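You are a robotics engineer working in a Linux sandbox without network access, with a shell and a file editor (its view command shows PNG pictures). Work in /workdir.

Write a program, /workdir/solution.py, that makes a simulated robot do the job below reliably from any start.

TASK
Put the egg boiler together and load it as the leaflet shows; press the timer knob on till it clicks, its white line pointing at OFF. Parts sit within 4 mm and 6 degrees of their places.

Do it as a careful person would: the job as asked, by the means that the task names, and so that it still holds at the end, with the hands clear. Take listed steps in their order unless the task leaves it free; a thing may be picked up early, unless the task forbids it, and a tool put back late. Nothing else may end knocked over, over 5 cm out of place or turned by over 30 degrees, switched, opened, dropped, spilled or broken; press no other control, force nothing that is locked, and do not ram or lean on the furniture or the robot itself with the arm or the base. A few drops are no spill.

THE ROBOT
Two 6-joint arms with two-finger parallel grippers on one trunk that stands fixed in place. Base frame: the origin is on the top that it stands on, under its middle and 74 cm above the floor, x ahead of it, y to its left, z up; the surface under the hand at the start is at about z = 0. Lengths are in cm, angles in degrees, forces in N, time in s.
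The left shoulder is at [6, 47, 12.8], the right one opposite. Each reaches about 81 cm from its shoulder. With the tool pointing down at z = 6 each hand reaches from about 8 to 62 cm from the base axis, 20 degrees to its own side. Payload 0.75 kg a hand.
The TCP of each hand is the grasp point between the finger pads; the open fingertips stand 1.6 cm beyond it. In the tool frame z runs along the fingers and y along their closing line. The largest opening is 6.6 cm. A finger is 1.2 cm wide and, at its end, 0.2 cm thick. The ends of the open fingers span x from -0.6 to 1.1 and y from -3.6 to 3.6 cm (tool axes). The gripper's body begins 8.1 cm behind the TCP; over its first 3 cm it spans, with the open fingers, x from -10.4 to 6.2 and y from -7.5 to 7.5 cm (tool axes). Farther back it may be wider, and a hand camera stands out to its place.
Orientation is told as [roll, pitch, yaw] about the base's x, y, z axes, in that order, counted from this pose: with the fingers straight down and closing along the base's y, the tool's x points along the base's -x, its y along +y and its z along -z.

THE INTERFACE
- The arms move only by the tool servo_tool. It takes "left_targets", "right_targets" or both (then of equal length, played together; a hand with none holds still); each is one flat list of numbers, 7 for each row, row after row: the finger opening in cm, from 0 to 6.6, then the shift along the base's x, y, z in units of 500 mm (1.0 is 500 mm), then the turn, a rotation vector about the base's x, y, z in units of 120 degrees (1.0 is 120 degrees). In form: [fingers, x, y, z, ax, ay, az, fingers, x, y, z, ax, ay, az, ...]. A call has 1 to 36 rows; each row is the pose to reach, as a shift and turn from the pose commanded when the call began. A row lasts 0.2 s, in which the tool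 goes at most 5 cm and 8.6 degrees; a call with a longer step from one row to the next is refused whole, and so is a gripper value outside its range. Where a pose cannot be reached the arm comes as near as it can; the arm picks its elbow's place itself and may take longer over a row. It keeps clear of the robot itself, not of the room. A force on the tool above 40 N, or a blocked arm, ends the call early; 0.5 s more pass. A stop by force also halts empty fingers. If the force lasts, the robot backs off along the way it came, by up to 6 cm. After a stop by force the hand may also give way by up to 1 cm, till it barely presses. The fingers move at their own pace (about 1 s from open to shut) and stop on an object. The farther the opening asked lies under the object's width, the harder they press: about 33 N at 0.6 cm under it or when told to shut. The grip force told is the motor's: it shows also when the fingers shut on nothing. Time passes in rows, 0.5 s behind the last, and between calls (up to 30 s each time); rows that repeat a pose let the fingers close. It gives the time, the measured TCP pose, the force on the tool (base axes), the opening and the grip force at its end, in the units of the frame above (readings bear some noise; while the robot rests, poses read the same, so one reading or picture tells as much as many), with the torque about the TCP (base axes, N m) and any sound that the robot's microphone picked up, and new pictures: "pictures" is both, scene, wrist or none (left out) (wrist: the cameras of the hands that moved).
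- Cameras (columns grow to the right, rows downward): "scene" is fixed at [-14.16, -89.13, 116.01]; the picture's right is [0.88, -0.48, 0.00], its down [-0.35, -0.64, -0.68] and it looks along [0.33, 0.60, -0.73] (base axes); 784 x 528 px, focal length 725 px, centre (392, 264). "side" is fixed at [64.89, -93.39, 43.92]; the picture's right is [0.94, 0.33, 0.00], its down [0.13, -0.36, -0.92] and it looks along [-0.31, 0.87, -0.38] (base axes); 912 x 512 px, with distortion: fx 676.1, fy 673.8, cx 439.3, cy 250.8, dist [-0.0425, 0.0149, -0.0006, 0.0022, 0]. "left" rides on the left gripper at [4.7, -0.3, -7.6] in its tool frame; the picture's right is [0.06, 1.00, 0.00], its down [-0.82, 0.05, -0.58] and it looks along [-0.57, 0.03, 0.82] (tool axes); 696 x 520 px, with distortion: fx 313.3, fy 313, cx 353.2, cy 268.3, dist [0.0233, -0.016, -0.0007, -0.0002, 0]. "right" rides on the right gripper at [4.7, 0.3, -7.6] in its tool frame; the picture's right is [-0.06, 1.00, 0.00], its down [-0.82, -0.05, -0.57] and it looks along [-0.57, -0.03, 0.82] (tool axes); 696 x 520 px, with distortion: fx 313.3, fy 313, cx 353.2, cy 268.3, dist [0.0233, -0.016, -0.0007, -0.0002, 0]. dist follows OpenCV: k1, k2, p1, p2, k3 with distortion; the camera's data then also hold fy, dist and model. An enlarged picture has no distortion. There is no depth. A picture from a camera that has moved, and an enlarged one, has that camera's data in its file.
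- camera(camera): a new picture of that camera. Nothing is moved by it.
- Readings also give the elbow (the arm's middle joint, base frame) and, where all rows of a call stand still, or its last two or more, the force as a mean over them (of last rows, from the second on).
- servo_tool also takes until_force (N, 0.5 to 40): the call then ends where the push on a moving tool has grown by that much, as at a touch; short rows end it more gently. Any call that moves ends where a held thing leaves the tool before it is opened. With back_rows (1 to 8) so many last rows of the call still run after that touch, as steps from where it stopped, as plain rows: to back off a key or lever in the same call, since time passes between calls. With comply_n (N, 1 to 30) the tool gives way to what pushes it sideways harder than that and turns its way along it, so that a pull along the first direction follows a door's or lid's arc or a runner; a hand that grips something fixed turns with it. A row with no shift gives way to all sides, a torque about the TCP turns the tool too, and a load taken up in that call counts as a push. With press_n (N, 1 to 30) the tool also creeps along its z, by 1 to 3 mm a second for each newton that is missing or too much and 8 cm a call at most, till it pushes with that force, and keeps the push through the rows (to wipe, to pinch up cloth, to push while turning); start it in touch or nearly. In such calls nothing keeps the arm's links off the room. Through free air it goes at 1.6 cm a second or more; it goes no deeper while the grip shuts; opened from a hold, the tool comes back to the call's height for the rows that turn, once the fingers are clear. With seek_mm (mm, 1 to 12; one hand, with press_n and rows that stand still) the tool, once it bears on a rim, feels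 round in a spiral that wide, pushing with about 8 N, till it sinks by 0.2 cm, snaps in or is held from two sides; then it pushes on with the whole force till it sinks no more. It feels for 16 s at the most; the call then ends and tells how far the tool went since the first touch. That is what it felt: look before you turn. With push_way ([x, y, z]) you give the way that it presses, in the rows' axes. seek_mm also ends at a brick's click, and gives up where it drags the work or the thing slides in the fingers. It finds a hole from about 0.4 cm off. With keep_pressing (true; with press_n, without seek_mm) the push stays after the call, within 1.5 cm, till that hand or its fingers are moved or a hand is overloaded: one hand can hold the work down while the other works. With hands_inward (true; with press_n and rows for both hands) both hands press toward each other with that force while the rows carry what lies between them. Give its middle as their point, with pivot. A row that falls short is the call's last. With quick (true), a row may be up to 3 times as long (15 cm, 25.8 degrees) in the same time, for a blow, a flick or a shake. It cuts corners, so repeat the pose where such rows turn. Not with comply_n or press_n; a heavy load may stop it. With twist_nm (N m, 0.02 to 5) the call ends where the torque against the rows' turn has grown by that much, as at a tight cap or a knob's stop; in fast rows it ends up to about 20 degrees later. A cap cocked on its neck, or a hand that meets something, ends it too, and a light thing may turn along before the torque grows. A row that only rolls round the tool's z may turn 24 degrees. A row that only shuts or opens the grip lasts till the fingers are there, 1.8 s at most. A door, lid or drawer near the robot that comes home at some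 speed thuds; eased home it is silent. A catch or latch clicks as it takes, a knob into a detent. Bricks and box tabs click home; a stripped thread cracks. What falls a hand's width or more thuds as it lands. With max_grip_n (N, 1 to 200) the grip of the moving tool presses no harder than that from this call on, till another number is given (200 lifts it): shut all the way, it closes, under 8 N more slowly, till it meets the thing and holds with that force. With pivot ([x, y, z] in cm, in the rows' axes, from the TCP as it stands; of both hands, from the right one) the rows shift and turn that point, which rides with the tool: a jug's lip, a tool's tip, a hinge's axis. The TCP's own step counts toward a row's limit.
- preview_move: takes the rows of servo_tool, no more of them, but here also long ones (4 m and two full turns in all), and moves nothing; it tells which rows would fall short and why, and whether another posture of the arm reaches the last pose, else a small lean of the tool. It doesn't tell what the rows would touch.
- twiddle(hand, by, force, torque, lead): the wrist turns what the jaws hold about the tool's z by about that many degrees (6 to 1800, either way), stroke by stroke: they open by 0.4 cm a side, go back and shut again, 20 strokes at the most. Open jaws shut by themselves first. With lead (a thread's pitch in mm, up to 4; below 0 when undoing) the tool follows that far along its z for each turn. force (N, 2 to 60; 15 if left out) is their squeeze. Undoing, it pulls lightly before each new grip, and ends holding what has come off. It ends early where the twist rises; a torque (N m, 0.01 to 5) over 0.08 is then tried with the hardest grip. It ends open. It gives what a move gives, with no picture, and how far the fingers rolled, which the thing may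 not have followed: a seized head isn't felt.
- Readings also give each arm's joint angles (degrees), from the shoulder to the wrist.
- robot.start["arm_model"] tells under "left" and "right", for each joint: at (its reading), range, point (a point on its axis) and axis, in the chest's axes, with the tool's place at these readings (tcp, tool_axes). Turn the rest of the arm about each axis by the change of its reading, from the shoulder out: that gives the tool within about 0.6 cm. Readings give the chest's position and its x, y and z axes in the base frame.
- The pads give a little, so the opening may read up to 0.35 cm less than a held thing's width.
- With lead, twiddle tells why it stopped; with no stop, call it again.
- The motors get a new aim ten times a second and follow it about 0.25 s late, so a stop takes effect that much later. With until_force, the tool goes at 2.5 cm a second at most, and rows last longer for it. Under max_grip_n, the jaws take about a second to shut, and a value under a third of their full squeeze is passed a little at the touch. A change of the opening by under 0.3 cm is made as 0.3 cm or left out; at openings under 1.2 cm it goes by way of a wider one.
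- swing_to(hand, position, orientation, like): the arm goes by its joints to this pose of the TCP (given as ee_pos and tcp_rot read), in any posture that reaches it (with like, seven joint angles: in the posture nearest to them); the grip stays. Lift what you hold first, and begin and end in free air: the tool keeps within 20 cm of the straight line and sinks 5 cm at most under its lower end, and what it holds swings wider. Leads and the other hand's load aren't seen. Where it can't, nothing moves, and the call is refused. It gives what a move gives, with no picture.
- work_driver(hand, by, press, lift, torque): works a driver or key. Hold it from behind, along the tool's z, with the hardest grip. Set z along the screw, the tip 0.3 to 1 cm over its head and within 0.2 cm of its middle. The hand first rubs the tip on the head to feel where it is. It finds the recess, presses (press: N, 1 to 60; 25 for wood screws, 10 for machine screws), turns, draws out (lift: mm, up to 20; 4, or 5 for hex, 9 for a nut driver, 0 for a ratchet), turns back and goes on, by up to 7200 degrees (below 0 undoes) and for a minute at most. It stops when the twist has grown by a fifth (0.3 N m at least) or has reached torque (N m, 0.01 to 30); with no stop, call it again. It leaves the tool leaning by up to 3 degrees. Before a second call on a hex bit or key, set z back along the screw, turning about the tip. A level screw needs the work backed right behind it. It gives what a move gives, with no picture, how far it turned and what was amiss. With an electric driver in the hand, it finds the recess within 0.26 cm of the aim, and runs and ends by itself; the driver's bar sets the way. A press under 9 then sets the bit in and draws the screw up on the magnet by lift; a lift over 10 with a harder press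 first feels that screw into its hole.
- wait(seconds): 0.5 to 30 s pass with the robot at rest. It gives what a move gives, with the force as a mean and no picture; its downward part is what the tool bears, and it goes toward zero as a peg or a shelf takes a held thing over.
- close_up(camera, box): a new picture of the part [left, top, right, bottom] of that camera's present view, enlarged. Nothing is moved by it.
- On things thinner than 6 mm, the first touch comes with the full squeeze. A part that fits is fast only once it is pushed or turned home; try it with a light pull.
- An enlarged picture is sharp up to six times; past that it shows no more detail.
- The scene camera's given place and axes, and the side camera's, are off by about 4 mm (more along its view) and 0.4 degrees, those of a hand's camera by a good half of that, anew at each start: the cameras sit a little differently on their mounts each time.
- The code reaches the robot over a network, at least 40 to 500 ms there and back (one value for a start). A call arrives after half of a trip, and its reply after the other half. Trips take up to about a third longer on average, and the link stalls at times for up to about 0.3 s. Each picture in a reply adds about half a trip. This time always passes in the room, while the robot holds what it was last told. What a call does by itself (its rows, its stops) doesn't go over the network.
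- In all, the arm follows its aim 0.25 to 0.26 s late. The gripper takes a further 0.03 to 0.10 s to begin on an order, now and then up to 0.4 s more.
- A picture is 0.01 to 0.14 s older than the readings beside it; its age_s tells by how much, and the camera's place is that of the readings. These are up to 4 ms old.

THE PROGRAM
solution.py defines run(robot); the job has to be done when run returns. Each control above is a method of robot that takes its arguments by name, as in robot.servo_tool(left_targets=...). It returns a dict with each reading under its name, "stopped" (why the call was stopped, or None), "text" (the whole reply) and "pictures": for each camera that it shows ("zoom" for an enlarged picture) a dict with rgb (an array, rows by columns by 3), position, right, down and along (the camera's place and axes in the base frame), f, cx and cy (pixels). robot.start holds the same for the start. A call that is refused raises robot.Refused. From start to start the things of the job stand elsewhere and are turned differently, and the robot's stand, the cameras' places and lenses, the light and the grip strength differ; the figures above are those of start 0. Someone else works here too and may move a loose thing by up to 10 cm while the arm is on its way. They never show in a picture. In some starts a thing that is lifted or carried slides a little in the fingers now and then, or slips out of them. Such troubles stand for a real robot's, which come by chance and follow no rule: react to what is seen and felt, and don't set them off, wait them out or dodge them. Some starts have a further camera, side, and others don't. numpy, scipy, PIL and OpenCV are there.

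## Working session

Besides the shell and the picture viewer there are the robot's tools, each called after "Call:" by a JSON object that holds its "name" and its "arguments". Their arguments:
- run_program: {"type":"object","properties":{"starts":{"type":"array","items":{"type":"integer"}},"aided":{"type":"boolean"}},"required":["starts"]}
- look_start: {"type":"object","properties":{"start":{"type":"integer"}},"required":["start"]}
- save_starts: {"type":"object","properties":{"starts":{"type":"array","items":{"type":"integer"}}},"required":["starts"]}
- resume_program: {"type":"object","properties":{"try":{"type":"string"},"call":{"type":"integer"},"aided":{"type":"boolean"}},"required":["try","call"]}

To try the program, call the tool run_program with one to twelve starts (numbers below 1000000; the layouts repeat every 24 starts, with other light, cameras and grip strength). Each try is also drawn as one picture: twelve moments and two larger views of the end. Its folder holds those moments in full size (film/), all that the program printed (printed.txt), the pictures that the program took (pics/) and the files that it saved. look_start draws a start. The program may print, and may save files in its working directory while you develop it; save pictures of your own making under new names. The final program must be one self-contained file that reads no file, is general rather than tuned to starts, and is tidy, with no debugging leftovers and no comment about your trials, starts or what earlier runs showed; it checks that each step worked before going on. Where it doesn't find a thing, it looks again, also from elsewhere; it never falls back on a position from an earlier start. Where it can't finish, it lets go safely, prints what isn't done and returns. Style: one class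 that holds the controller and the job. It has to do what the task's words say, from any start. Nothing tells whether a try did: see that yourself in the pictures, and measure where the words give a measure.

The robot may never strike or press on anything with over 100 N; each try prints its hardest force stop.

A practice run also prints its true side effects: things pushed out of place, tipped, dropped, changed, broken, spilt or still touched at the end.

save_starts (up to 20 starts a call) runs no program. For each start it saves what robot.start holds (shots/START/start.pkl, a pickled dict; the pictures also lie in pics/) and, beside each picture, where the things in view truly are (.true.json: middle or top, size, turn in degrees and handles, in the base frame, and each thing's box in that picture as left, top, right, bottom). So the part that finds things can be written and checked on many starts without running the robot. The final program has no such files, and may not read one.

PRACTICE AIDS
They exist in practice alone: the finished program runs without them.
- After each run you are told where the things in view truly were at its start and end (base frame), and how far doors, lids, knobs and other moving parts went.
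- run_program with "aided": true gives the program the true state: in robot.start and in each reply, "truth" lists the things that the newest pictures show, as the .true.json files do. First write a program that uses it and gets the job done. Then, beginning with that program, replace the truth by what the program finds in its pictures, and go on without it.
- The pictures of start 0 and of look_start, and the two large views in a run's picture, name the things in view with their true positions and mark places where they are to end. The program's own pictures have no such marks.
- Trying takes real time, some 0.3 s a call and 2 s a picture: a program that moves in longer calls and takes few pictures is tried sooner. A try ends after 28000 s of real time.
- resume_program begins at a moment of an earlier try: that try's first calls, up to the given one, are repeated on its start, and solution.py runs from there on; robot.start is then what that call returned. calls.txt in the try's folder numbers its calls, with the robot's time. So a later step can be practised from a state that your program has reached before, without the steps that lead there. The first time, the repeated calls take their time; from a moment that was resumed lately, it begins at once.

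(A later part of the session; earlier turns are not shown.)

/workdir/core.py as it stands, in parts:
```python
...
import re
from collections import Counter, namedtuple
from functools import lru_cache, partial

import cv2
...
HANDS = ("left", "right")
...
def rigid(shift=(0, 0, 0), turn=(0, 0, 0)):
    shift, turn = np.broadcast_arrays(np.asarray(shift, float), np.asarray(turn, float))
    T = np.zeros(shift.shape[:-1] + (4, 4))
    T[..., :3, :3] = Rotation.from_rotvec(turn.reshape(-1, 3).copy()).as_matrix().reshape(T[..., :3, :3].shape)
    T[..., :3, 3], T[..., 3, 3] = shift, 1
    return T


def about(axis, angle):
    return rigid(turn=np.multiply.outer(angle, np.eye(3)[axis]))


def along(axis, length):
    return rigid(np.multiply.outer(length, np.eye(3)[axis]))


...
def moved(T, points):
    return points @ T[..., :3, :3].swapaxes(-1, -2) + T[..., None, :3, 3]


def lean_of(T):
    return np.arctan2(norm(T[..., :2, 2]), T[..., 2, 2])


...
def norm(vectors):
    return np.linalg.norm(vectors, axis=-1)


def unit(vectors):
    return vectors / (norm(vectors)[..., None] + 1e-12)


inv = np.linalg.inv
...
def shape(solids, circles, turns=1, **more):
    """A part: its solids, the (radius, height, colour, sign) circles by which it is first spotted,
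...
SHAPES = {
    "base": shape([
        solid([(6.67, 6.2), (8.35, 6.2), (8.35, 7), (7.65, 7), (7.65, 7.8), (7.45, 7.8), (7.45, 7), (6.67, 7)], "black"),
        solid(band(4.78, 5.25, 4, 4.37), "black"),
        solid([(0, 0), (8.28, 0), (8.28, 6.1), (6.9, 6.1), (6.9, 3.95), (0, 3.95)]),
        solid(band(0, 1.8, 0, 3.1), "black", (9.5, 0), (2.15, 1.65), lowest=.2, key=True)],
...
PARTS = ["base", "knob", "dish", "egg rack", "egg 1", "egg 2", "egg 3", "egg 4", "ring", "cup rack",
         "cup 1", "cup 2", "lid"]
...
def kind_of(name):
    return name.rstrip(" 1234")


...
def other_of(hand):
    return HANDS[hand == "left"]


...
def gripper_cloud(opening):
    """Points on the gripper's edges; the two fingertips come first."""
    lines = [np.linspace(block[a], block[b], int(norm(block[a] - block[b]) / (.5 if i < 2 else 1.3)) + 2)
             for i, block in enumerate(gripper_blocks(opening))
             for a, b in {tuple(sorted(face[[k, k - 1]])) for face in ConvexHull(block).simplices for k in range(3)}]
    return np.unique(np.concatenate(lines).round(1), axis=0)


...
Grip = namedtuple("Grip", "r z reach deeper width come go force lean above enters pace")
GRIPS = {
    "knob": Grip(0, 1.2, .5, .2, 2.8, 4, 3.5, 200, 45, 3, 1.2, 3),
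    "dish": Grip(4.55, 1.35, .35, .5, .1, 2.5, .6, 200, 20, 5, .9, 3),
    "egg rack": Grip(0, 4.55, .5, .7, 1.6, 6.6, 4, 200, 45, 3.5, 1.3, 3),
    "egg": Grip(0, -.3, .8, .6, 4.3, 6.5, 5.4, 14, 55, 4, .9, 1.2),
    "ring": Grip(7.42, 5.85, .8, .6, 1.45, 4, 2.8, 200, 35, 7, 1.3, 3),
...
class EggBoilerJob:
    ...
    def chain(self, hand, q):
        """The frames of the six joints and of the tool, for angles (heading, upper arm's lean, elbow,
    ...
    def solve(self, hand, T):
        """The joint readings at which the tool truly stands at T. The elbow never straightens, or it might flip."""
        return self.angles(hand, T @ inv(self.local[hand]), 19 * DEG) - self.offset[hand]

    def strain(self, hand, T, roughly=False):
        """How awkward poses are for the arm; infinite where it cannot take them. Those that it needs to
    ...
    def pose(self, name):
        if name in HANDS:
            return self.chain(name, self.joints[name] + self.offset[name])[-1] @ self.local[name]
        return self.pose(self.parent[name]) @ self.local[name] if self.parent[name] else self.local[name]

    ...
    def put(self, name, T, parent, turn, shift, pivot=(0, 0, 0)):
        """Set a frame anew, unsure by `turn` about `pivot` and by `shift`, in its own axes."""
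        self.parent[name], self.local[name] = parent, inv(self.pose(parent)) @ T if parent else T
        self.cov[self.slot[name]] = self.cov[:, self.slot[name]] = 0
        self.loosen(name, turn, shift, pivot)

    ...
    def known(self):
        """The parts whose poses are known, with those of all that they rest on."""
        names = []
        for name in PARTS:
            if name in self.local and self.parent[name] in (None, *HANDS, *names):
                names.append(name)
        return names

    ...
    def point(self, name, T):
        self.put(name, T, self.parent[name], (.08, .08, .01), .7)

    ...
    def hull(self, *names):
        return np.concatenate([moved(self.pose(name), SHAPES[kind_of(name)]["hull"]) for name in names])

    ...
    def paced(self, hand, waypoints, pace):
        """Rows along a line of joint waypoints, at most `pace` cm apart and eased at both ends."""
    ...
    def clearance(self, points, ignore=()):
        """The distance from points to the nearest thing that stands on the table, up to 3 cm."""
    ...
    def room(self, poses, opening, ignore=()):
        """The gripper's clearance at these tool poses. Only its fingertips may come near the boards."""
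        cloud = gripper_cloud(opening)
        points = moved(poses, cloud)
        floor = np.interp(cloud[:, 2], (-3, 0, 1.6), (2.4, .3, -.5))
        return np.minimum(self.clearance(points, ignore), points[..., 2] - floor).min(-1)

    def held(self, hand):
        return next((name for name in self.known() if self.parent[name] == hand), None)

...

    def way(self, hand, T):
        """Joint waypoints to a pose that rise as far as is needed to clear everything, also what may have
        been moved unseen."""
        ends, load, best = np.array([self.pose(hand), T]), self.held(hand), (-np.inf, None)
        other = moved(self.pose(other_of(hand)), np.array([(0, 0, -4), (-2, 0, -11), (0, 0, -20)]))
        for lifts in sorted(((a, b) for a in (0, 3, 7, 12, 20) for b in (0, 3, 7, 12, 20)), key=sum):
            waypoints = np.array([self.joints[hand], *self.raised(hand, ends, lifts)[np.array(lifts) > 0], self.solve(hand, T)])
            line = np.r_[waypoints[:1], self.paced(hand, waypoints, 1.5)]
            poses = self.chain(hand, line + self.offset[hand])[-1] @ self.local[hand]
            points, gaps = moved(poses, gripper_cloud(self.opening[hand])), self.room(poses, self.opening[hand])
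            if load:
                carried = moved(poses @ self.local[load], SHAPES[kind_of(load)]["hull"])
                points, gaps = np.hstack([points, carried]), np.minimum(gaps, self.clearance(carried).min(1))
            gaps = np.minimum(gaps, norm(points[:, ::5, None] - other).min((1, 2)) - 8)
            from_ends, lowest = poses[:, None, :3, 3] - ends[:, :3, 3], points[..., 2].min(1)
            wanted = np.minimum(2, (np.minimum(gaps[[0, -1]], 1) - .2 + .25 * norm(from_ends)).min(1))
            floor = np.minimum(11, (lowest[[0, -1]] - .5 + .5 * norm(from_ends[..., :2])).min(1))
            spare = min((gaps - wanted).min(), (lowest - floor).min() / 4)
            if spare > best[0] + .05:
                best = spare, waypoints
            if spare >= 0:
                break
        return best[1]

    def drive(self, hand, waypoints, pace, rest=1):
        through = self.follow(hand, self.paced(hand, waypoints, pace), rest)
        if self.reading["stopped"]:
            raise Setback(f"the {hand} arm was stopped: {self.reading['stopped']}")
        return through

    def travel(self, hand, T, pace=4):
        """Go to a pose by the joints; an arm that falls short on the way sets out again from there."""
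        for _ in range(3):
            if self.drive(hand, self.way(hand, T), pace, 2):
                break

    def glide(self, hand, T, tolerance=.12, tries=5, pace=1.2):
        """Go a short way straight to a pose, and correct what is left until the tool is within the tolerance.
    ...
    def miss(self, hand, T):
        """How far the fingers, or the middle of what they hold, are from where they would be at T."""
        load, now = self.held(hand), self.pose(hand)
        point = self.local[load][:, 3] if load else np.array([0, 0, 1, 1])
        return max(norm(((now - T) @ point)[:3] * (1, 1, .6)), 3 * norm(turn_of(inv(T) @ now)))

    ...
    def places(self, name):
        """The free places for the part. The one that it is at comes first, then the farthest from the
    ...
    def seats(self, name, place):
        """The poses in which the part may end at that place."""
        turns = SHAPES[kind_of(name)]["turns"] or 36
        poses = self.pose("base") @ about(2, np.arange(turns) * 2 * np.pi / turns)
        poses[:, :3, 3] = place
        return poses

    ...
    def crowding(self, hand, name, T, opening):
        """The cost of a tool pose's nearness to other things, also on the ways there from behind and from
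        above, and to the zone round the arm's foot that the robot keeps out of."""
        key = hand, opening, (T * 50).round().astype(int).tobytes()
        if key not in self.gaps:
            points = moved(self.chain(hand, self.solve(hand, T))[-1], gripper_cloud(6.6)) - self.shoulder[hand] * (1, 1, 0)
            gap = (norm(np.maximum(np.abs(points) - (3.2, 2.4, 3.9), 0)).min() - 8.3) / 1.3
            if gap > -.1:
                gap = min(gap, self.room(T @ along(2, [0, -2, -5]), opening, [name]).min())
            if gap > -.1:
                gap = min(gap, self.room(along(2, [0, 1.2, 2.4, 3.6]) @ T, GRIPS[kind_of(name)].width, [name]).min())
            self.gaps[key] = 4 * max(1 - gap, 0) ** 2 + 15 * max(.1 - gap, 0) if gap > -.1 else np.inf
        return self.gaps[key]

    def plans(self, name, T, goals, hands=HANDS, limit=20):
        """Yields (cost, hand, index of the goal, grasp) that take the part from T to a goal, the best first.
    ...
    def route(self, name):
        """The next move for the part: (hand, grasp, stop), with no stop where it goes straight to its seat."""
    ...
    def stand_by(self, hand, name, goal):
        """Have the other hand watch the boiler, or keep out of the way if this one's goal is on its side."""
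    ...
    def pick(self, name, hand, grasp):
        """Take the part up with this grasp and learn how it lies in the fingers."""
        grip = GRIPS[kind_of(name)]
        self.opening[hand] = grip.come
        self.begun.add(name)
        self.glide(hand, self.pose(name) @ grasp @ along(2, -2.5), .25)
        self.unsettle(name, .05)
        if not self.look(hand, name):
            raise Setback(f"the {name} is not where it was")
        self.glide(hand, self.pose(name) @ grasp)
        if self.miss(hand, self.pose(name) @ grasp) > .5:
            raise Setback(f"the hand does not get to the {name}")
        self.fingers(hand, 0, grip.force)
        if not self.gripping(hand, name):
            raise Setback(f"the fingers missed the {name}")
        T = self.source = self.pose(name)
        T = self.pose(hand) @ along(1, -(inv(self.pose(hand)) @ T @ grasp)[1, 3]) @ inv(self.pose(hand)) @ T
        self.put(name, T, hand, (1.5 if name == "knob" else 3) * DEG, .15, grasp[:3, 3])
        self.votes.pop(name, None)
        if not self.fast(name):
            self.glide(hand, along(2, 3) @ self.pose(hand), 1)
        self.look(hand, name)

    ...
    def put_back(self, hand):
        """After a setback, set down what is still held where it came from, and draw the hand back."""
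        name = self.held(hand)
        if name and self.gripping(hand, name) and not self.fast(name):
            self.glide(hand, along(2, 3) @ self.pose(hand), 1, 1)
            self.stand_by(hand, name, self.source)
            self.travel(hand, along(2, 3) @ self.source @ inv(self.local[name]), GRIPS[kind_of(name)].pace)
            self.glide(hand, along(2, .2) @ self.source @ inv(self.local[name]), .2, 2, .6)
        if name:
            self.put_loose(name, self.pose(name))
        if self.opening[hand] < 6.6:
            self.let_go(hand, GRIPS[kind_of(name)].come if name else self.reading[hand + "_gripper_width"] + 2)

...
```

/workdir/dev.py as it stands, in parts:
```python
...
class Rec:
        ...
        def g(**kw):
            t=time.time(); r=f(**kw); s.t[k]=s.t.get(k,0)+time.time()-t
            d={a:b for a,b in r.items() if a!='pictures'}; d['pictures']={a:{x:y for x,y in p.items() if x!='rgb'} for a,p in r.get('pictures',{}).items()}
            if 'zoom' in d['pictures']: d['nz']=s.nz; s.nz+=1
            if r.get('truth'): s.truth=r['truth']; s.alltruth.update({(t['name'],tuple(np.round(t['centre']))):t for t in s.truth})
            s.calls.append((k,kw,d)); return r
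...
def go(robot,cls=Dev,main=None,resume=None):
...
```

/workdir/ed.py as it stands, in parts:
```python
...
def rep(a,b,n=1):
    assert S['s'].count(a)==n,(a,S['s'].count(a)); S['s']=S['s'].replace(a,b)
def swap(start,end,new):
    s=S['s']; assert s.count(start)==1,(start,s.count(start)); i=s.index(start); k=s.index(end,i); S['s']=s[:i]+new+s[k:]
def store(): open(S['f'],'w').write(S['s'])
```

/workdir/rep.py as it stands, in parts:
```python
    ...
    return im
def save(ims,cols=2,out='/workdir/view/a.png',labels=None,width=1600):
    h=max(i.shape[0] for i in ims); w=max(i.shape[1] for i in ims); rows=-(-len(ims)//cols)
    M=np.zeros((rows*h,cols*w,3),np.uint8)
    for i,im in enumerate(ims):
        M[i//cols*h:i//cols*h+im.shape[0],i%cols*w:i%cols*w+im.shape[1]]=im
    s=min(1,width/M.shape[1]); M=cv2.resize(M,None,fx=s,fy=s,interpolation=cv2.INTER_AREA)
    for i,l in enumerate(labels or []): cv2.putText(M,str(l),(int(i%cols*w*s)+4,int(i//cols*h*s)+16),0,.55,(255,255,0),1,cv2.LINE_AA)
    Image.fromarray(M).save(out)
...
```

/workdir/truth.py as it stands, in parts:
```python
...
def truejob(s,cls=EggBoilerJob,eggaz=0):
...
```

```bash
cd /workdir; grep -n "^\[20[2-9] \|^\[21[01] " runs/024_start34/printed.txt | cut -c1-220; grep -n "^\[13[89] \|^\[14[0-8] " runs/024_start13/printed.txt | grep track | cut -c1-220
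cat > /tmp/s.py <<'E'
import re,glob,numpy as np,collections
out=collections.defaultdict(list)
for f in sorted(glob.glob('/workdir/runs/02[1-4]_*/printed.txt')):
    cur=None
    for l in open(f):
        if 'ROUTE' in l:
            m=re.search(r'ROUTE ([a-z ]+?)( \d)? (left|right) z \[(.*?)\]',l); cur=dict(f=f.split('/')[-2],k=m[1],z=np.array(m[4].split(),float),seq=[],at=l.split(']')[0],mid=l.strip().split('[')[-1]); out[m[1]].append(cur)
        if 'fingers (0,' in l and cur: cur['w']=l.split()[-2]
        m=re.search(r'in hand: shift \[(.*?)\] turn \[(.*?)\]',l)
        if m and cur: cur['seq'].append((np.array(m[1].split(),float),np.array(m[2].split(),float)))
np.set_printoptions(suppress=True,precision=1,linewidth=200)
E_=[c for c in out['egg'] if c['seq']]
print(len(E_))
for c in E_:
    t=[np.hypot(*s[1][:2]) for s in c['seq']]
    if max(t)>9: print(c['f'],c['at'],c['mid'],c.get('w'),np.array(t))
E
python3 /tmp/s.py
```

```text
305:[202 z87] track left 87 base True [0.73] err [ 0.41  0.37 -0.02] tilt 0.1/0 yaw 0.3
306:[202 z87] track left 87 egg rack True [0.67] err [0.41 0.42 0.01] tilt 0.1/0 yaw 0.2
307:[202 z87] track left 87 egg 4 True [0.9] err [0.41 0.36 0.04] tilt 1.2/1
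308:[203 z88] track right88 base True [0.78] err [ 0.41  0.38 -0.02] tilt 0.1/0 yaw 0.3
309:[203 z88] track right88 egg rack True [0.81] err [0.4  0.41 0.01] tilt 0.1/0 yaw 0.1
310:[203 z88] track right88 egg 4 True [0.61, 0.59] err [0.41 0.34 0.03] tilt 1.1/1
311:[203 z88]   placed: egg 4 in base [-3.28  3.17  9.26] turn [-0.35  1.08] misfit 0.19 TRUE [-3.3  3.1  9.2] tilt 1 yaw -136.0
312:[203 z88] MOVE egg 3
313:[203 z88] ROUTE egg 3 left z [-0.35  0.06 -0.94] y [ 0.17  0.98 -0.  ] stop [18.52 44.87  2.27]
314:[204 z88] travel left [21.25 44.28  8.01] q [-11.  -6. 128.   1.  76.  -1.] miss [-0.3  -0.08 -0.43] 35.0s cpu 0.0
315:[205 z89] track left 89 egg 3 True [0.91] err [-0.27  0.18  0.23] tilt 101.0/101
316:[206 z89] glide (0.25,) [2.72 0.06] left [ 0.03  0.   -0.08] [-0.01 -0.09  0.07] F [2.1, 1.1, 4.2]
317:[207 z90] track left 90 egg 3 True [0.9] err [-0.26  0.16  0.2 ] tilt 101.0/101
318:[208 z90] glide () [1.68 0.07] left [0.05 0.05 0.03] [ 0.   -0.14  0.18] F [2.7, 1.5, 4.0]
319:[209 z90] fingers (0, 14) 4.19 11.8
320:[210 z90] glide (1,) [1.8  0.23] left [-0.19  0.07 -0.2 ] [-0.05  1.22  0.05] F [-0.6, 2.1, -5.4]
321:[211 z91] track left 91 egg 3 True [0.53, 0.87] err [-0.22  0.2   0.17] tilt 128.2/129
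322:[211 z91]   in hand: shift [ 0.26 -0.07 -0.29] turn [  5.79 -25.41   7.21] | egg 3 in base [ 22.88 -46.33   5.4 ] turn [ 35.67 -27.43]
324:[211 z91] RECOVER egg 3
224:[139 z64] track left 64 egg 2 True [0.88] err [-0.83  0.14  0.21] tilt 76.9/77
226:[141 z65] track left 65 egg 2 True [0.86] err [-0.83  0.1   0.2 ] tilt 77.0/77
230:[148 z66] track left 66 egg 2 True [0.23, 0.87] err [-0.85 -0.12  0.34] tilt 61.3/101
159
022_start10 [230 z91 18.64 44.79  2.32] 4.19 [ 0.7  0.4 22.2 25.6]
022_start13 [198 z81 28.84 49.73  2.59] 3.72 [25.7]
022_start7 [192 z82 45.97  2.14  9.17] 4.12 [ 3.4  2.5  1.4 15.8  6.9  4.7]
023_start15 [431 z135 15.86 21.67  2.91] 4.11 [ 1.4  1.2 16.6 22. ]
023_start16 [171 z67 27.1  44.02  2.55] 4.0 [11.8]
023_start29 [211 z83 16.31 37.49  2.3 ] 5.4 [0.5 8.2 9.6 8.6]
023_start32 [274 z109 22.62 29.84  3.73] 5.03 [ 0.8 10.7 11.7 11.5]
024_start13 [137 z63 28.81 49.73  2.63] 3.91 [15.8]
024_start16 [165 z75 27.08 44.02  2.5 ] 3.74 [19.6]
024_start29 [171 z79 16.29 37.7   2.4 ] 5.32 [ 1.2  7.4 10.6  5.9  7.5  6.7]
024_start34 [203 z88 18.52 44.87  2.27] 4.19 [26.1]
```

```bash
cd /workdir; cat ed.py; cat > /tmp/e.py <<'E'
import sys; sys.path.insert(0,'/workdir')
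from ed import *
s=open('core.py').read()
def R(a,b):
    global s
    assert s.count(a)==1,(s.count(a),a); s=s.replace(a,b)
R('"egg": Grip(0, -.3, .8, .6, 4.3, 6.5, 5.4, 14, 55, 4, .9, 1.2),','"egg": Grip(0, -.3, .8, .6, 4.3, 6.5, 5.4, 19, 55, 4, .9, 1.6),')
R('from collections import Counter, namedtuple\n','from collections import Counter, namedtuple\nfrom contextlib import suppress\n')
a=s.index('    def way(self, hand, T):'); b=s.index('    def drive(self')
s=s[:a]+'''    def berth(self, hand, poses):
        """The clearance of the gripper and its load at these poses, and the height of their lowest point."""
        load, other = self.held(hand), moved(self.pose(other_of(hand)), np.array([(0, 0, -4), (-2, 0, -11), (0, 0, -20)]))
        points, gaps = moved(poses, gripper_cloud(self.opening[hand])), self.room(poses, self.opening[hand])
        if load:
            carried = moved(poses @ self.local[load], SHAPES[kind_of(load)]["hull"])
            points, gaps = np.hstack([points, carried]), np.minimum(gaps, self.clearance(carried).min(1))
        return np.minimum(gaps, norm(points[:, ::5, None] - other).min((1, 2)) - 8), points[..., 2].min(1)

    def tool_poses(self, hand, readings):
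        return self.chain(hand, readings + self.offset[hand])[-1] @ self.local[hand]

    def low_way(self, hand, T):
        """Joint waypoints that go round things rather than over them, low over the table where there is room."""
        shift = (T - self.pose(hand))[:3, 3]
        line = self.tool_poses(hand, np.linspace(self.joints[hand], self.solve(hand, T), int(norm(shift) / 3.5) + 2))
        sides, heights = (a.reshape(-1, 1) for a in np.meshgrid(np.arange(-18, 19, 3), (3.8, 6, 8.5, 11)))
        offsets = sides * unit(np.cross(shift, (0, 0, 1))) + heights * (0, 0, 1)
        trails, totals = line[None, :1], np.zeros(1)
        for middle, lowest in zip(line[1:], self.berth(hand, line)[1][1:]):
            poses = rigid(offsets - (0, 0, lowest)) @ middle if trails.shape[1] < len(line) - 1 else T[None]
            steps = totals + (norm(poses[:, None, :3, 3] - trails[:, -1, :3, 3]) / 6) ** 4
            gaps, lowest = self.berth(hand, poses)
            totals = steps.min(1) + self.strain(hand, poses) + 5 * np.maximum(2.6 - gaps, 0) ** 2 + 2 * (lowest > 4)
            trails = np.concatenate([trails[steps.argmin(1)], poses[:, None]], axis=1)
        return np.clip(self.solve(hand, trails[0]), *self.limits.T)

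    def ways(self, hand, T):
        """Yields joint waypoints to a pose, the lowest first, and the height that they should keep between
        their ends. An egg is carried low; all else passes over whatever may have been moved unseen."""
        if kind_of(self.held(hand) or "") == "egg":
            yield self.low_way(hand, T), 3
        for lifts in sorted(((a, b) for a in (0, 3, 7, 12, 20) for b in (0, 3, 7, 12, 20)), key=sum):
            raised = self.raised(hand, np.array([self.pose(hand), T]), lifts)[np.array(lifts) > 0]
            yield np.array([self.joints[hand], *raised, self.solve(hand, T)]), 11

    def way(self, hand, T):
        """The first of the ways that clears everything, or else the one that comes nearest to that."""
        best = -np.inf, None
        for waypoints, height in self.ways(hand, T):
            poses = self.tool_poses(hand, np.r_[waypoints[:1], self.paced(hand, waypoints, 1.5)])
            (gaps, lowest), from_ends = self.berth(hand, poses), poses[:, None, :3, 3] - poses[[0, -1], :3, 3]
            wanted = np.minimum(2, (np.minimum(gaps[[0, -1]], 1) - .2 + .25 * norm(from_ends)).min(1))
            floor = np.minimum(height, (lowest[[0, -1]] - .5 + .5 * norm(from_ends[..., :2])).min(1))
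            spare = min((gaps - wanted).min(), (lowest - floor).min() / 4)
            if spare > best[0] + .05:
                best = spare, waypoints
            if spare >= 0:
                break
        return best[1]

'''+s[b:]
R('''            return self.chain(name, self.joints[name] + self.offset[name])[-1] @ self.local[name]
''','''            return self.tool_poses(name, self.joints[name])
''')
R('''        T = self.source = self.pose(name)
        T = self.pose(hand) @ along(1, -(inv(self.pose(hand)) @ T @ grasp)[1, 3]) @ inv(self.pose(hand)) @ T
''','''        tool, T = self.pose(hand), self.pose(name)
        self.source = tool, self.hull(name)[:, 2].min()
        T = tool @ along(1, -(inv(tool) @ T @ grasp)[1, 3]) @ inv(tool) @ T
''')
R('''            self.glide(hand, along(2, 3) @ self.pose(hand), 1, 1)
            self.stand_by(hand, name, self.source)
            self.travel(hand, along(2, 3) @ self.source @ inv(self.local[name]), GRIPS[kind_of(name)].pace)
            self.glide(hand, along(2, .2) @ self.source @ inv(self.local[name]), .2, 2, .6)
''','''            T, level = self.source
            T = along(2, max(level - moved(T @ self.local[name], SHAPES[kind_of(name)]["hull"])[:, 2].min(), 0)) @ T
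            if self.miss(hand, T) > 4:
                self.glide(hand, along(2, 3) @ self.pose(hand), 1, 1)
                self.stand_by(hand, name, T)
                self.travel(hand, along(2, 3) @ T, GRIPS[kind_of(name)].pace)
            with suppress(Setback):
                self.glide(hand, along(2, .2) @ T, .2, 2, .6)
''')
open('core.py','w').write(s)
E
python3 /tmp/e.py; cat t2.py; cat truth.py | head -40
```

```text
"""tiny edit helpers: from ed import *; load('core.py'); rep(a,b); swap(start,end,new); store()"""
S={}
def load(f): S['f']=f; S['s']=open(f).read()
def rep(a,b,n=1):
    assert S['s'].count(a)==n,(a,S['s'].count(a)); S['s']=S['s'].replace(a,b)
def swap(start,end,new):
    s=S['s']; assert s.count(start)==1,(start,s.count(start)); i=s.index(start); k=s.index(end,i); S['s']=s[:i]+new+s[k:]
def store(): open(S['f'],'w').write(S['s'])
from truth import *
import time,sys
f=lambda T:round(np.degrees(np.arccos(min(1,-T[2,2]))))
only='-e' in sys.argv; args=[a for a in sys.argv[1:] if a!='-e']
for az in map(float,args[0].split(',')):
  for s in map(int,args[1:]):
    j=truejob(s,eggaz=az*DEG); out=[]
    eggs=sorted([n for n in j.known() if kind_of(n)=='egg'],key=lambda n:j.pose(n)[2,2])
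    for n in PARTS[1:4]+eggs+PARTS[8:]:
        if n not in j.local:
            out.append(n+' unseen'); j.put(n,rigid((30,20,1)),None,.01,.1); j.put(n,j.seats(n,j.places(n)[0])[0],None,.01,.1); j.done.add(n); continue
        o=n; show=not only or lean_of(j.pose(n))>.5
        for k in range(4*show):
            t=time.time()
            try: h,G,goal=j.route(n)
            except RuntimeError: o+=' NONE'; break
            t=time.time()-t; goals=j.seats(n,j.places(n)[0]) if goal is None else goal[None]; p=next(j.plans(n,j.pose(n),goals))
            o+=' %s %.1f %d>%d'%(h[0],p[0],f(j.pose(n)@p[3]),f(goals[p[2]]@p[3]))+' +%.1f'%(inv(p[3])@G)[2,3]+(' sk%.1f'%abs(G[2,1]) if abs(G[2,1])>.1 else '')+(' (%.0fs)'%t if t>3 else '')
            if goal is None: break
            j.put(n,goal,None,.01,.1); o+=' STOP%d'%np.degrees(lean_of(goal))
        if show: out.append(o)
        j.put(n,j.seats(n,j.places(n)[0])[0],None,.01,.1); j.done.add(n)
    print(int(az),s,' | '.join(out),flush=True)
import glob,json,pickle
from core import *
import dev
def things(s):
    T={}
    for f in glob.glob(f'/workdir/shots/{s}/pics/*.true.json'):
        d=json.load(open(f)); d=d if isinstance(d,list) else d.get('things',d)
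        for t in d: T[(t['name'],tuple(t['centre']))]=t
    return list(T.values())
def truejob(s,cls=EggBoilerJob,eggaz=0):
    class R: start=pickle.load(open(f'/workdir/shots/{s}/start.pkl','rb')); calls=[]; nz=0; truth=None
    j=cls(R); cnt={}
    for t in things(s):
        k=dev.NAMES.get(t['name'])
        if not k: continue
        cnt[k]=cnt.get(k,0)+1; n=k+' %d'%cnt[k] if k in('egg','cup') else k
        T=rigid(t['centre'])@about(2,(t['yaw']-90)*DEG)
        if k=='egg': T=T@about(2,eggaz)@about(1,t['tilt']*DEG)
        else: T=T@along(2,-t['size'][2]/2)
        if k=='base': T=T@along(0,-2.5)
        j.put(n,T,None,.01,.1)
    return j
```

```bash
cd /workdir; cat > t5.py <<'E'
from truth import *
import time,sys
import PIL.Image as I, PIL.ImageDraw as D
ims=[]
for s in map(int,sys.argv[1:]):
    j=truejob(s,eggaz=s*1.1); out=[]
    for h in HANDS:
        side=np.sign(j.shoulder[h][1]); j.joints[h]=j.solve(h,rigid(j.shoulder[h]+(20,-4*side,15))@about(2,-.2*side)@about(1,np.pi))
    im=I.new('RGB',(400,300),'white'); d=D.Draw(im); px=lambda p:(330-5*p[1],300-5*p[0])
    for n in PARTS[1:4]:
        if n not in j.local: j.put(n,rigid((30,20,1)),None,.01,.1)
        j.put(n,j.seats(n,j.places(n)[0])[0],None,.01,.1); j.done.add(n)
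    for n in j.known():
        c=np.array(px(j.middle(n))); r=5*norm(j.hull(n)[:,:2]-j.middle(n)[:2]).max() if n!='base' else 0; d.ellipse([*(c-r),*(c+r)],outline='black')
    eggs=sorted([n for n in j.known() if kind_of(n)=='egg'],key=lambda n:-50*(lean_of(j.pose(n))>.3)+norm(j.middle(n)-j.middle('base')))
    for n in eggs:
        try: h,G,goal=j.route(n)
        except RuntimeError: out.append('NONE'); continue
        goals=j.seats(n,j.places(n)[0]) if goal is None else goal[None]
        j.joints[h]=j.solve(h,j.pose(n)@G); j.put(n,j.pose(n),h,.01,.1); j.opening[h]=0; j.joints[h]=j.solve(h,along(2,3)@j.pose(h)); j.gaps={}
        p=next(j.plans(n,None,along(2,.3)@goals,[h])); T=along(2,4)@goals[p[2]]@inv(j.local[n])
        t=time.time(); w=j.way(h,T); t=time.time()-t
        P=j.tool_poses(h,j.paced(h,w,1.6)); g,low=j.berth(h,P)
        out.append('%s n%d rows %d low %.0f%% gap %.1f min %.1f %.1fs'%(h[0],len(w),len(P),100*(low<4.6).mean(),g[2:-2].min(),low.min(),t))
        for a,b,l in zip(P,P[1:],low): d.line([px(a[:3,3]),px(b[:3,3])],fill='green' if l<4.6 else 'red',width=2)
        j.opening[h]=6.6; j.put(n,j.seats(n,j.places(n)[0])[0],None,.01,.1); j.done.add(n)
    print(s,' | '.join(out),flush=True); d.text((3,3),str(s),fill='black'); ims.append(im)
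M=I.new('RGB',(1600,300*((len(ims)+3)//4)),'white')
for i,im in enumerate(ims): M.paste(im,(400*(i%4),300*(i//4)))
M.save('view/a.png')
E
OMP_NUM_THREADS=1 timeout 560 python3 t5.py 0 1 3 7 10 13 16 17 19 20 22 23
```

```text
0 l n4 rows 44 low 2% gap 2.2 min 3.7 0.6s | l n15 rows 36 low 72% gap 2.2 min 3.2 0.3s | l n11 rows 26 low 58% gap 2.0 min 3.8 0.2s | l n4 rows 32 low 0% gap 2.1 min 5.1 0.3s
1 r n4 rows 30 low 3% gap 2.1 min 3.7 0.4s | l n4 rows 36 low 0% gap 0.7 min 5.1 0.7s | l n13 rows 31 low 65% gap 2.1 min 3.8 0.3s | l n14 rows 36 low 50% gap -0.3 min 3.2 0.3s
3 l n12 rows 30 low 67% gap 2.4 min 3.1 0.3s | l n12 rows 32 low 62% gap 2.3 min 3.8 0.3s | l n12 rows 31 low 65% gap 2.1 min 3.8 0.3s | l n12 rows 30 low 67% gap 3.0 min 3.8 0.5s
7 l n13 rows 36 low 64% gap 1.9 min 3.8 0.5s | l n13 rows 32 low 59% gap 2.6 min 3.8 0.3s | l n4 rows 33 low 0% gap 2.1 min 5.1 0.3s | l n13 rows 32 low 69% gap 2.9 min 3.8 0.4s
10 l n4 rows 54 low 2% gap 2.2 min 3.7 0.7s | l n15 rows 38 low 74% gap 2.1 min 3.0 0.3s | l n12 rows 29 low 62% gap 2.3 min 3.8 0.4s | l n12 rows 30 low 67% gap 2.8 min 3.8 0.2s
13 l n4 rows 52 low 2% gap 2.2 min 3.7 0.7s | l n12 rows 32 low 62% gap 2.2 min 3.8 0.3s | l n13 rows 31 low 58% gap 2.2 min 3.2 0.3s | l n13 rows 31 low 68% gap 2.5 min 3.8 0.3s
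16 l n4 rows 44 low 2% gap 2.1 min 3.7 0.5s | r n11 rows 29 low 55% gap 2.9 min 3.2 0.2s | l n3 rows 25 low 0% gap 3.0 min 5.1 0.3s | l n14 rows 34 low 62% gap 1.5 min 3.2 0.3s
17 l n13 rows 31 low 61% gap 2.1 min 3.1 0.3s | l n12 rows 31 low 65% gap 2.3 min 3.8 0.3s | l n11 rows 29 low 66% gap 2.3 min 3.2 0.2s | l n12 rows 29 low 66% gap 2.2 min 3.8 0.2s
19 l n14 rows 32 low 72% gap 2.2 min 3.2 0.3s | l n17 rows 42 low 69% gap 2.1 min 3.2 0.4s | l n10 rows 27 low 59% gap 2.3 min 3.2 0.2s | l n10 rows 24 low 62% gap 2.0 min 3.8 0.2s
20 l n13 rows 33 low 58% gap 1.8 min 3.8 0.3s | l n12 rows 34 low 65% gap 2.8 min 3.2 0.2s | l n13 rows 32 low 66% gap 2.2 min 3.8 0.3s | l n13 rows 31 low 71% gap 2.1 min 3.2 0.3s
22 r n4 rows 29 low 3% gap 2.1 min 3.7 0.3s | l n4 rows 40 low 0% gap 1.0 min 5.1 0.7s | l n14 rows 34 low 74% gap 1.9 min 3.2 0.8s | l n14 rows 33 low 67% gap 2.5 min 3.8 0.3s
23 l n10 rows 33 low 45% gap 1.2 min 3.8 0.2s | r n9 rows 24 low 54% gap 2.8 min 3.2 0.2s | l n4 rows 31 low 0% gap 2.2 min 5.1 0.3s | l n12 rows 29 low 66% gap 2.8 min 3.2 0.2s
```

View /workdir/view/a.png

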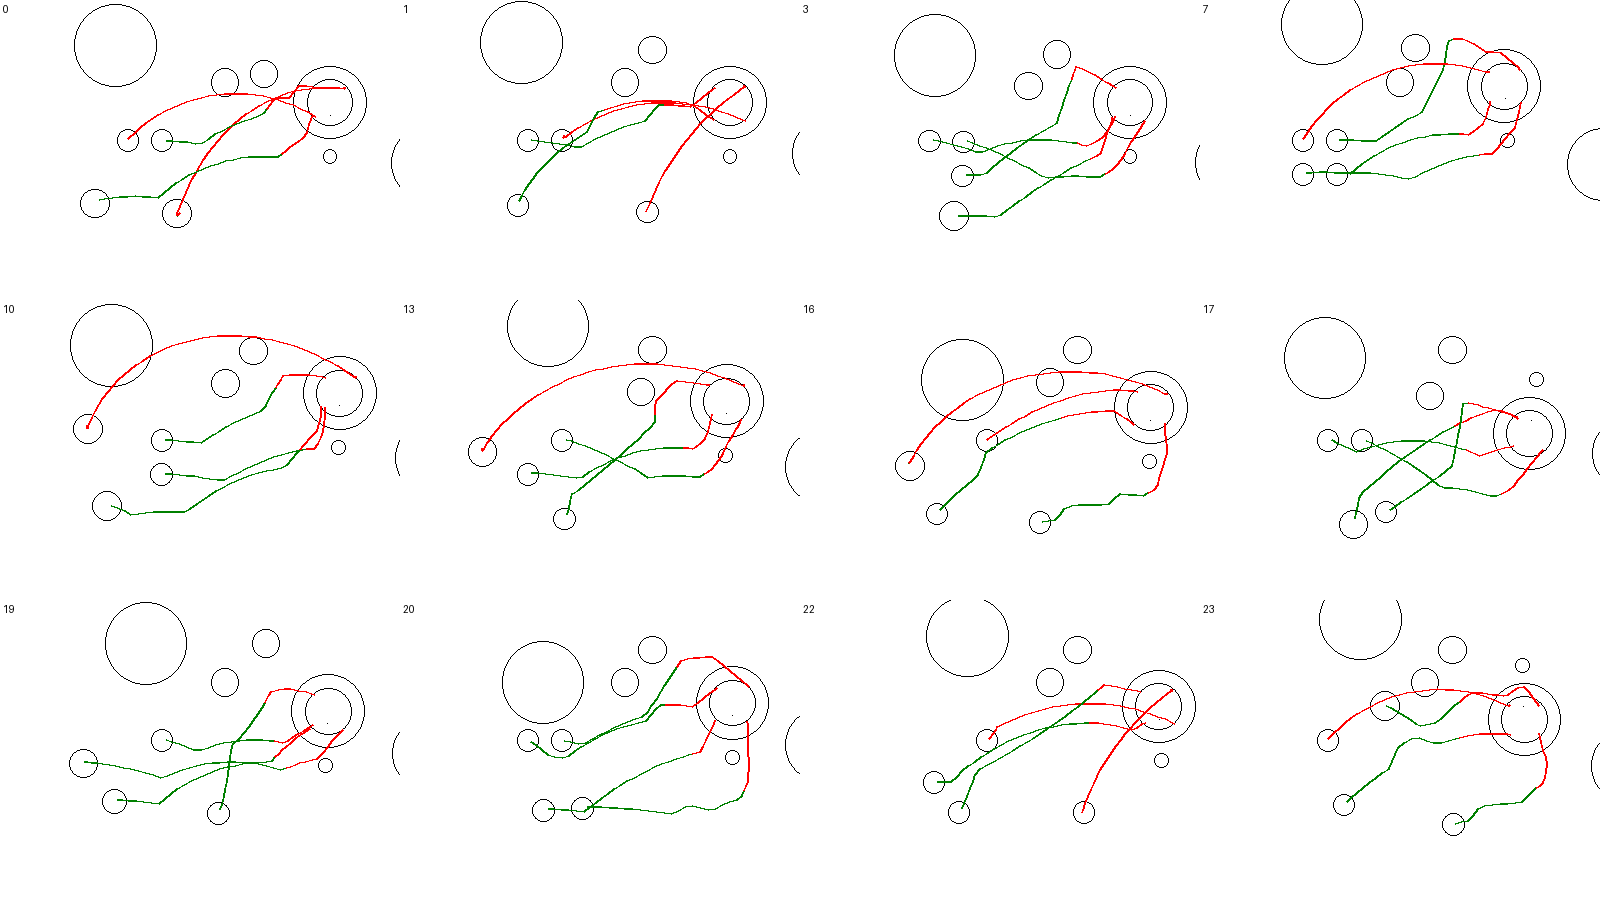

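```bash
cd /workdir; cat > /tmp/e.py <<'E'
s=open('t5.py').read()
s=s.replace("        t=time.time(); w=j.way(h,T); t=time.time()-t\n","""        t=time.time(); w=j.way(h,T); t=time.time()-t
        if len(w)<6:
            lw=j.low_way(h,T); P=j.tool_poses(h,np.r_[lw[:1],j.paced(h,lw,1.5)]); g,low=j.berth(h,P); print('  gaps',g.round(1),'\\n  low',low.round(1),'\\n  strain',j.strain(h,j.tool_poses(h,lw)).round(1),j.berth(h,j.tool_poses(h,lw))[0].round(1))
""")
open('t5.py','w').write(s)
E
python3 /tmp/e.py; OMP_NUM_THREADS=1 timeout 560 python3 t5.py 0 1 10 13 23
```

```text
  gaps [3.  3.  3.  3.  3.  3.  3.  3.  3.  3.  3.  3.  3.  3.  3.  3.  3.  3.  3.  2.9 2.9 2.9 2.9 3.  3.  3.  3.  3.  3.  3.  3.  3.  2.5 1.7 1.2 0.7 0.7 0.6] 
  low [ 3.   3.2  3.5  3.8  3.8  3.8  3.8  3.8  3.8  3.8  3.8  3.8  3.8  3.8  3.8  3.8  3.8  3.8  4.2  4.9  5.7  6.5  7.2  8.1  8.8  9.6 10.4 11.  11.  11.  11.  11.  10.9
 10.8 10.4  9.9  9.6  9.4] 
  strain [0.5 0.3 0.3 0.3 0.2 0.2 0.2 0.2 0.2 0.2 0.2 0.2 0.2 0.2] [3.  3.  3.  3.  3.  3.  3.  3.  2.9 3.  3.  3.  3.  0.6]
  gaps [3.  3.  3.  3.  3.  3.  3.  3.  3.  3.  3.  3.  3.  3.  3.  3.  3.  3.  3.  3.  3.  3.  2.4 2.  2.  2.3 2.2 2.5 3.  3.  2.1 1.5] 
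  low [ 4.5  4.3  4.1  3.8  3.8  3.8  3.8  3.8  3.8  3.8  3.8  3.8  3.8  3.8  3.8  3.8  3.8  3.8  3.8  3.8  3.8  4.1  5.2  6.3  7.4  8.6  9.4 10.2 11.  10.8 10.5 10.4] 
  strain [0. 0. 0. 0. 0. 0. 0. 0. 0. 0. 0. 0.] [3.  3.  3.  3.  3.  3.  3.  3.  3.  2.3 3.  1.5]
0 l n4 rows 44 low 2% gap 2.2 min 3.7 0.6s | l n15 rows 36 low 72% gap 2.2 min 3.2 0.3s | l n11 rows 26 low 58% gap 2.0 min 3.8 0.2s | l n4 rows 32 low 0% gap 2.1 min 5.1 0.3s
  gaps [3.  3.  3.  3.  3.  3.  3.  3.  3.  3.  3.  3.  2.9 2.6 2.4 2.5 2.8 3.  3.  3.  3.  3.  3.  2.5 2.2 2.3 2.2 2.  2.1 2.6 3.  2.2 1.4 1.1 1.4 1.5] 
  low [ 3.1  3.2  3.4  3.7  3.8  3.8  3.8  3.8  3.8  3.8  3.8  3.8  3.8  3.8  3.8  3.8  3.8  3.8  3.8  3.8  3.8  3.8  4.6  5.7  6.8  7.9  8.8  9.3  9.9 10.4 11.  10.9 10.8
 10.7 10.5 10.4] 
  strain [0.1 0.  0.  0.  0.  0.  0.  0.  0.  0.  0. ] [3.  3.  3.  3.  2.8 2.5 3.  3.  2.5 3.  1.5]
  gaps [ 2.9  3.   3.   3.   3.   3.   3.   3.   3.   3.   3.   3.   3.   3.   3.   2.9  2.9  2.7  2.5  2.5  2.3  2.5  3.   3.   2.9  2.1  1.7  1.7  0.8 -0.2 -0.4 -0.3  0.
  1.   1.2] 
  low [ 4.5  4.3  4.1  3.8  3.8  3.8  3.8  3.8  3.8  3.8  3.8  3.8  3.8  3.8  3.8  4.2  5.3  6.5  7.6  8.7  9.4 10.2 10.9 11.  11.  11.  11.  11.  10.9 10.8 10.7 10.6 10.5
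 10.4 10.4] 
  strain [0.  0.  0.  0.  0.  0.  0.1 0.1 0.1 0.2 1.3 0.2] [2.9 3.  3.  3.  3.  3.  2.9 2.6 3.  2.3 1.5 1.2]
1 r n4 rows 30 low 3% gap 2.1 min 3.7 0.4s | l n4 rows 36 low 0% gap 0.7 min 5.1 0.7s | l n13 rows 31 low 65% gap 2.1 min 3.8 0.3s | l n14 rows 36 low 50% gap -0.3 min 3.2 0.3s
  gaps [ 1.3  1.2  1.4  2.   2.5  3.   3.   3.   3.   3.   3.   3.   3.   3.   2.9  3.   3.   3.   3.   3.   3.   3.   3.   3.   3.   3.   3.   3.   3.   3.   3.   3.   3.
  3.   2.6  2.3  2.3  2.3  2.1  2.4  3.   3.   3.   2.8  1.7  0.6  0.  -0.1  0.2  0.3  0.3] 
  low [ 3.   3.2  3.4  3.7  3.8  3.8  3.8  3.8  3.8  3.8  3.8  3.8  3.8  3.8  3.8  3.8  3.8  3.8  3.8  3.8  3.8  3.8  3.8  3.8  3.8  3.8  3.8  3.8  3.8  3.8  3.8  3.8  4.
  4.9  5.9  6.9  7.9  8.8  9.5 10.2 10.9 11.  11.  11.  10.9 10.7 10.6 10.5 10.4 10.4 10.4] 
  strain [0.  0.  0.  0.  0.  0.  0.  0.  0.1 0.1 0.1 0.1 0.2 0.2 0.1 0.2 0.1] [1.3 2.5 3.  3.  3.  3.  3.  3.  3.  3.  3.  3.  3.  2.5 3.  2.8 0.3]
10 l n4 rows 54 low 2% gap 2.2 min 3.7 0.7s | l n15 rows 38 low 74% gap 2.1 min 3.0 0.3s | l n12 rows 29 low 62% gap 2.3 min 3.8 0.4s | l n12 rows 30 low 67% gap 2.8 min 3.8 0.2s
  gaps [3.  3.  3.  3.  3.  3.  3.  3.  3.  3.  3.  2.9 2.9 3.  3.  3.  2.7 2.8 3.  3.  3.  3.  3.  3.  3.  2.5 2.2 1.9 2.2 2.6 3.  2.8 2.5 2.4 2.5 2.9 3.  3.  3.  3.  3.  3.
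 2.9 2.1 1.8 1.6 1.5] 
  low [ 3.   3.2  3.6  3.8  3.8  3.8  3.8  3.8  3.8  3.8  3.8  3.8  3.8  3.8  3.8  3.8  3.8  3.8  3.8  3.8  3.8  3.8  3.8  3.8  3.8  3.8  3.9  4.6  5.2  5.9  6.6  7.3  8.1
  8.8  9.6 10.3 11.  11.  11.  11.  11.  11.  10.8 10.7 10.5 10.4 10.4] 
  strain [0. 0. 0. 0. 0. 0. 0. 0. 0. 0. 0. 0. 0. 0. 0. 0. 0.] [3.  3.  3.  3.  3.  2.9 3.  2.7 3.  3.  2.3 2.7 2.5 3.  3.  3.  1.5]
13 l n4 rows 52 low 2% gap 2.2 min 3.7 0.7s | l n12 rows 32 low 62% gap 2.2 min 3.8 0.3s | l n13 rows 31 low 58% gap 2.2 min 3.2 0.3s | l n13 rows 31 low 68% gap 2.5 min 3.8 0.3s
  gaps [3.  3.  3.  3.  3.  3.  3.  3.  3.  3.  3.  3.  3.  3.  3.  3.  3.  3.  3.  3.  3.  2.5 2.  1.9 2.2 2.5 2.4 2.7 3.  3.  2.1 1.5] 
  low [ 4.5  4.3  4.1  3.8  3.8  3.8  3.8  3.8  3.8  3.8  3.8  3.8  3.8  3.8  3.8  3.8  3.8  3.8  3.8  3.8  3.8  4.2  5.3  6.4  7.6  8.7  9.6 10.4 10.9 10.7 10.5 10.4] 
  strain [0.  0.  0.  0.  0.  0.  0.  0.  0.  0.  0.  0.1] [3.  3.  3.  3.  3.  3.  3.  3.  2.7 2.6 3.  1.5]
23 l n10 rows 33 low 45% gap 1.2 min 3.8 0.4s | r n9 rows 24 low 54% gap 2.8 min 3.2 0.2s | l n4 rows 31 low 0% gap 2.2 min 5.1 0.3s | l n12 rows 29 low 66% gap 2.8 min 3.2 0.2s
```

```bash
cd /workdir; cat > /tmp/e.py <<'E'
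import sys; sys.path.insert(0,'/workdir')
from ed import *
load('core.py')
swap('    def berth(self','    def tool_poses','''    def foot_gap(self, hand, poses):
        """How far the gripper stays, as the arm reads it, from the zone round its foot that the robot keeps out of."""
        points = moved(self.chain(hand, self.solve(hand, poses))[-1], gripper_cloud(6.6)) - self.shoulder[hand] * (1, 1, 0)
        return norm(np.maximum(np.abs(points) - (3.2, 2.4, 3.9), 0)).min(-1) - 8.3

    def berth(self, hand, poses):
        """The clearance of the gripper and its load at these poses, and the height of their lowest point."""
        load, other = self.held(hand), moved(self.pose(other_of(hand)), np.array([(0, 0, -4), (-2, 0, -11), (0, 0, -20)]))
        opening = GRIPS[kind_of(load)].width if load else self.opening[hand]
        points, gaps = moved(poses, gripper_cloud(opening)), np.minimum(self.room(poses, opening), self.foot_gap(hand, poses) + 1)
        if load:
            carried = moved(poses @ self.local[load], SHAPES[kind_of(load)]["hull"])
            points, gaps = np.hstack([points, carried]), np.minimum(gaps, self.clearance(carried).min(1))
        return np.minimum(gaps, norm(points[:, ::5, None] - other).min((1, 2)) - 8), points[..., 2].min(1)

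''')
rep('''            points = moved(self.chain(hand, self.solve(hand, T))[-1], gripper_cloud(6.6)) - self.shoulder[hand] * (1, 1, 0)
            gap = (norm(np.maximum(np.abs(points) - (3.2, 2.4, 3.9), 0)).min() - 8.3) / 1.3
''','''            gap = self.foot_gap(hand, T) / 1.3
''')
rep('''        """The cost of a tool pose's nearness to other things, also on the ways there from behind and from
        above, and to the zone round the arm's foot that the robot keeps out of."""''','''        """The cost of a tool pose's nearness to other things, also on the ways there from behind and from above."""''')
swap('    def low_way(self','    def way(self','''    def low_way(self, hand, T):
        """Joint waypoints that go round things rather than over them, low over the table where there is room."""
        shift = (T - self.pose(hand))[:3, 3]
        line = self.tool_poses(hand, np.linspace(self.joints[hand], self.solve(hand, T), int(norm(shift) / 3.5) + 2))
        sides, heights = (a.reshape(-1, 1) for a in np.meshgrid(np.arange(-18, 19, 3), (3.8, 6, 8.5, 11, 13.5)))
        offsets = sides * unit(np.cross(shift, (0, 0, 1))) + heights * (0, 0, 1)
        stations = [rigid(offsets - (0, 0, lowest)) @ middle for middle, lowest in zip(line, self.berth(hand, line)[1])]
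        trails, totals = line[None, :1], np.zeros(1)
        for poses in stations[1:] + [T[None]]:
            steps = totals + (norm(poses[:, None, :3, 3] - trails[:, -1, :3, 3]) / 5.5) ** 4
            gaps, lowest = self.berth(hand, poses)
            totals = steps.min(1) + self.strain(hand, poses) + 5 * np.maximum(2.8 - gaps, 0) ** 2 + 2 * (lowest > 4)
            trails = np.concatenate([trails[steps.argmin(1)], poses[:, None]], axis=1)
        return np.clip(self.solve(hand, trails[0]), *self.limits.T)

    def ways(self, hand, T):
        """Yields joint waypoints to a pose, the lowest first, with the clearance and the height to keep between
        their ends. An egg is carried low; all else passes over whatever may have been moved unseen."""
        if kind_of(self.held(hand) or "") == "egg":
            yield self.low_way(hand, T), 1.5, 3
        for lifts in sorted(((a, b) for a in (0, 3, 7, 12, 20) for b in (0, 3, 7, 12, 20)), key=sum):
            raised = self.raised(hand, np.array([self.pose(hand), T]), lifts)[np.array(lifts) > 0]
            yield np.array([self.joints[hand], *raised, self.solve(hand, T)]), 2, 11

''')
rep('for waypoints, height in self.ways','for waypoints, margin, height in self.ways')
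rep('wanted = np.minimum(2, (np','wanted = np.minimum(margin, (np')
store()
E
python3 /tmp/e.py; OMP_NUM_THREADS=1 timeout 560 python3 t5.py 0 1 3 7 10 13 16 17 19 20 22 23
```

```text
0 l n15 rows 37 low 46% gap 1.9 min 3.2 0.5s | l n16 rows 40 low 68% gap 2.2 min 3.1 0.4s | l n12 rows 29 low 52% gap 2.1 min 3.8 0.4s | l n13 rows 32 low 69% gap 2.2 min 3.8 0.3s
1 r n12 rows 35 low 63% gap 2.1 min 3.2 0.8s | l n13 rows 32 low 44% gap 1.1 min 3.8 0.9s | l n14 rows 34 low 59% gap 2.2 min 3.8 0.4s | l n15 rows 39 low 46% gap 0.3 min 3.2 0.4s
3 l n13 rows 34 low 62% gap 1.6 min 3.2 0.3s | l n13 rows 33 low 61% gap 2.6 min 3.8 0.4s | l n13 rows 30 low 60% gap 2.5 min 3.8 0.3s | l n13 rows 32 low 69% gap 2.2 min 3.8 0.3s
7 l n14 rows 37 low 51% gap 1.6 min 3.8 0.4s | l n14 rows 36 low 64% gap 2.9 min 3.8 0.4s | l n14 rows 34 low 59% gap 2.1 min 3.8 0.4s | l n14 rows 33 low 67% gap 2.6 min 3.8 0.4s
10 l n18 rows 47 low 57% gap 2.1 min 3.2 0.5s | l n16 rows 42 low 60% gap 2.0 min 3.0 0.4s | l n13 rows 31 low 58% gap 2.0 min 3.8 0.4s | l n13 rows 31 low 65% gap 2.4 min 3.8 0.3s
13 l n18 rows 48 low 65% gap 1.5 min 3.2 0.6s | l n13 rows 31 low 55% gap 2.9 min 3.8 0.6s | l n14 rows 32 low 56% gap 2.6 min 3.2 0.5s | l n14 rows 32 low 66% gap 2.4 min 3.8 0.4s
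16 l n18 rows 46 low 59% gap 1.7 min 3.2 0.5s | r n12 rows 31 low 61% gap 2.5 min 3.2 0.3s | l n12 rows 28 low 54% gap 2.1 min 3.8 0.3s | l n15 rows 38 low 50% gap 1.6 min 3.2 0.4s
17 l n14 rows 32 low 38% gap 2.1 min 3.3 0.4s | l n13 rows 34 low 65% gap 3.0 min 3.8 0.4s | l n12 rows 32 low 66% gap 2.4 min 3.2 0.3s | l n13 rows 32 low 69% gap 2.3 min 3.8 0.3s
19 l n15 rows 34 low 68% gap 2.6 min 3.2 0.4s | l n18 rows 43 low 67% gap 2.2 min 3.2 0.5s | l n11 rows 28 low 61% gap 2.3 min 3.2 0.3s | l n11 rows 28 low 64% gap 2.3 min 3.8 0.3s
20 l n14 rows 37 low 51% gap 1.5 min 3.8 0.4s | l n13 rows 34 low 65% gap 2.5 min 3.2 0.4s | l n14 rows 35 low 60% gap 2.1 min 3.8 0.4s | l n14 rows 34 low 65% gap 2.4 min 3.2 0.4s
22 r n11 rows 33 low 58% gap 2.1 min 3.2 0.3s | l n13 rows 33 low 24% gap 0.8 min 3.8 0.9s | l n15 rows 35 low 69% gap 1.9 min 3.2 0.4s | l n15 rows 36 low 61% gap 2.3 min 3.8 0.4s
23 l n11 rows 35 low 43% gap 2.3 min 3.8 0.3s | r n10 rows 27 low 59% gap 2.8 min 3.2 0.3s | l n13 rows 31 low 55% gap 2.1 min 3.8 0.4s | l n13 rows 30 low 57% gap 2.1 min 3.2 0.4s
```

```bash
cd /workdir; cat > solution.py <<'E'
import sys
sys.path.insert(0,"/workdir")
import dev
def run(robot): dev.go(robot)
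E
```

```text
(no output)
```

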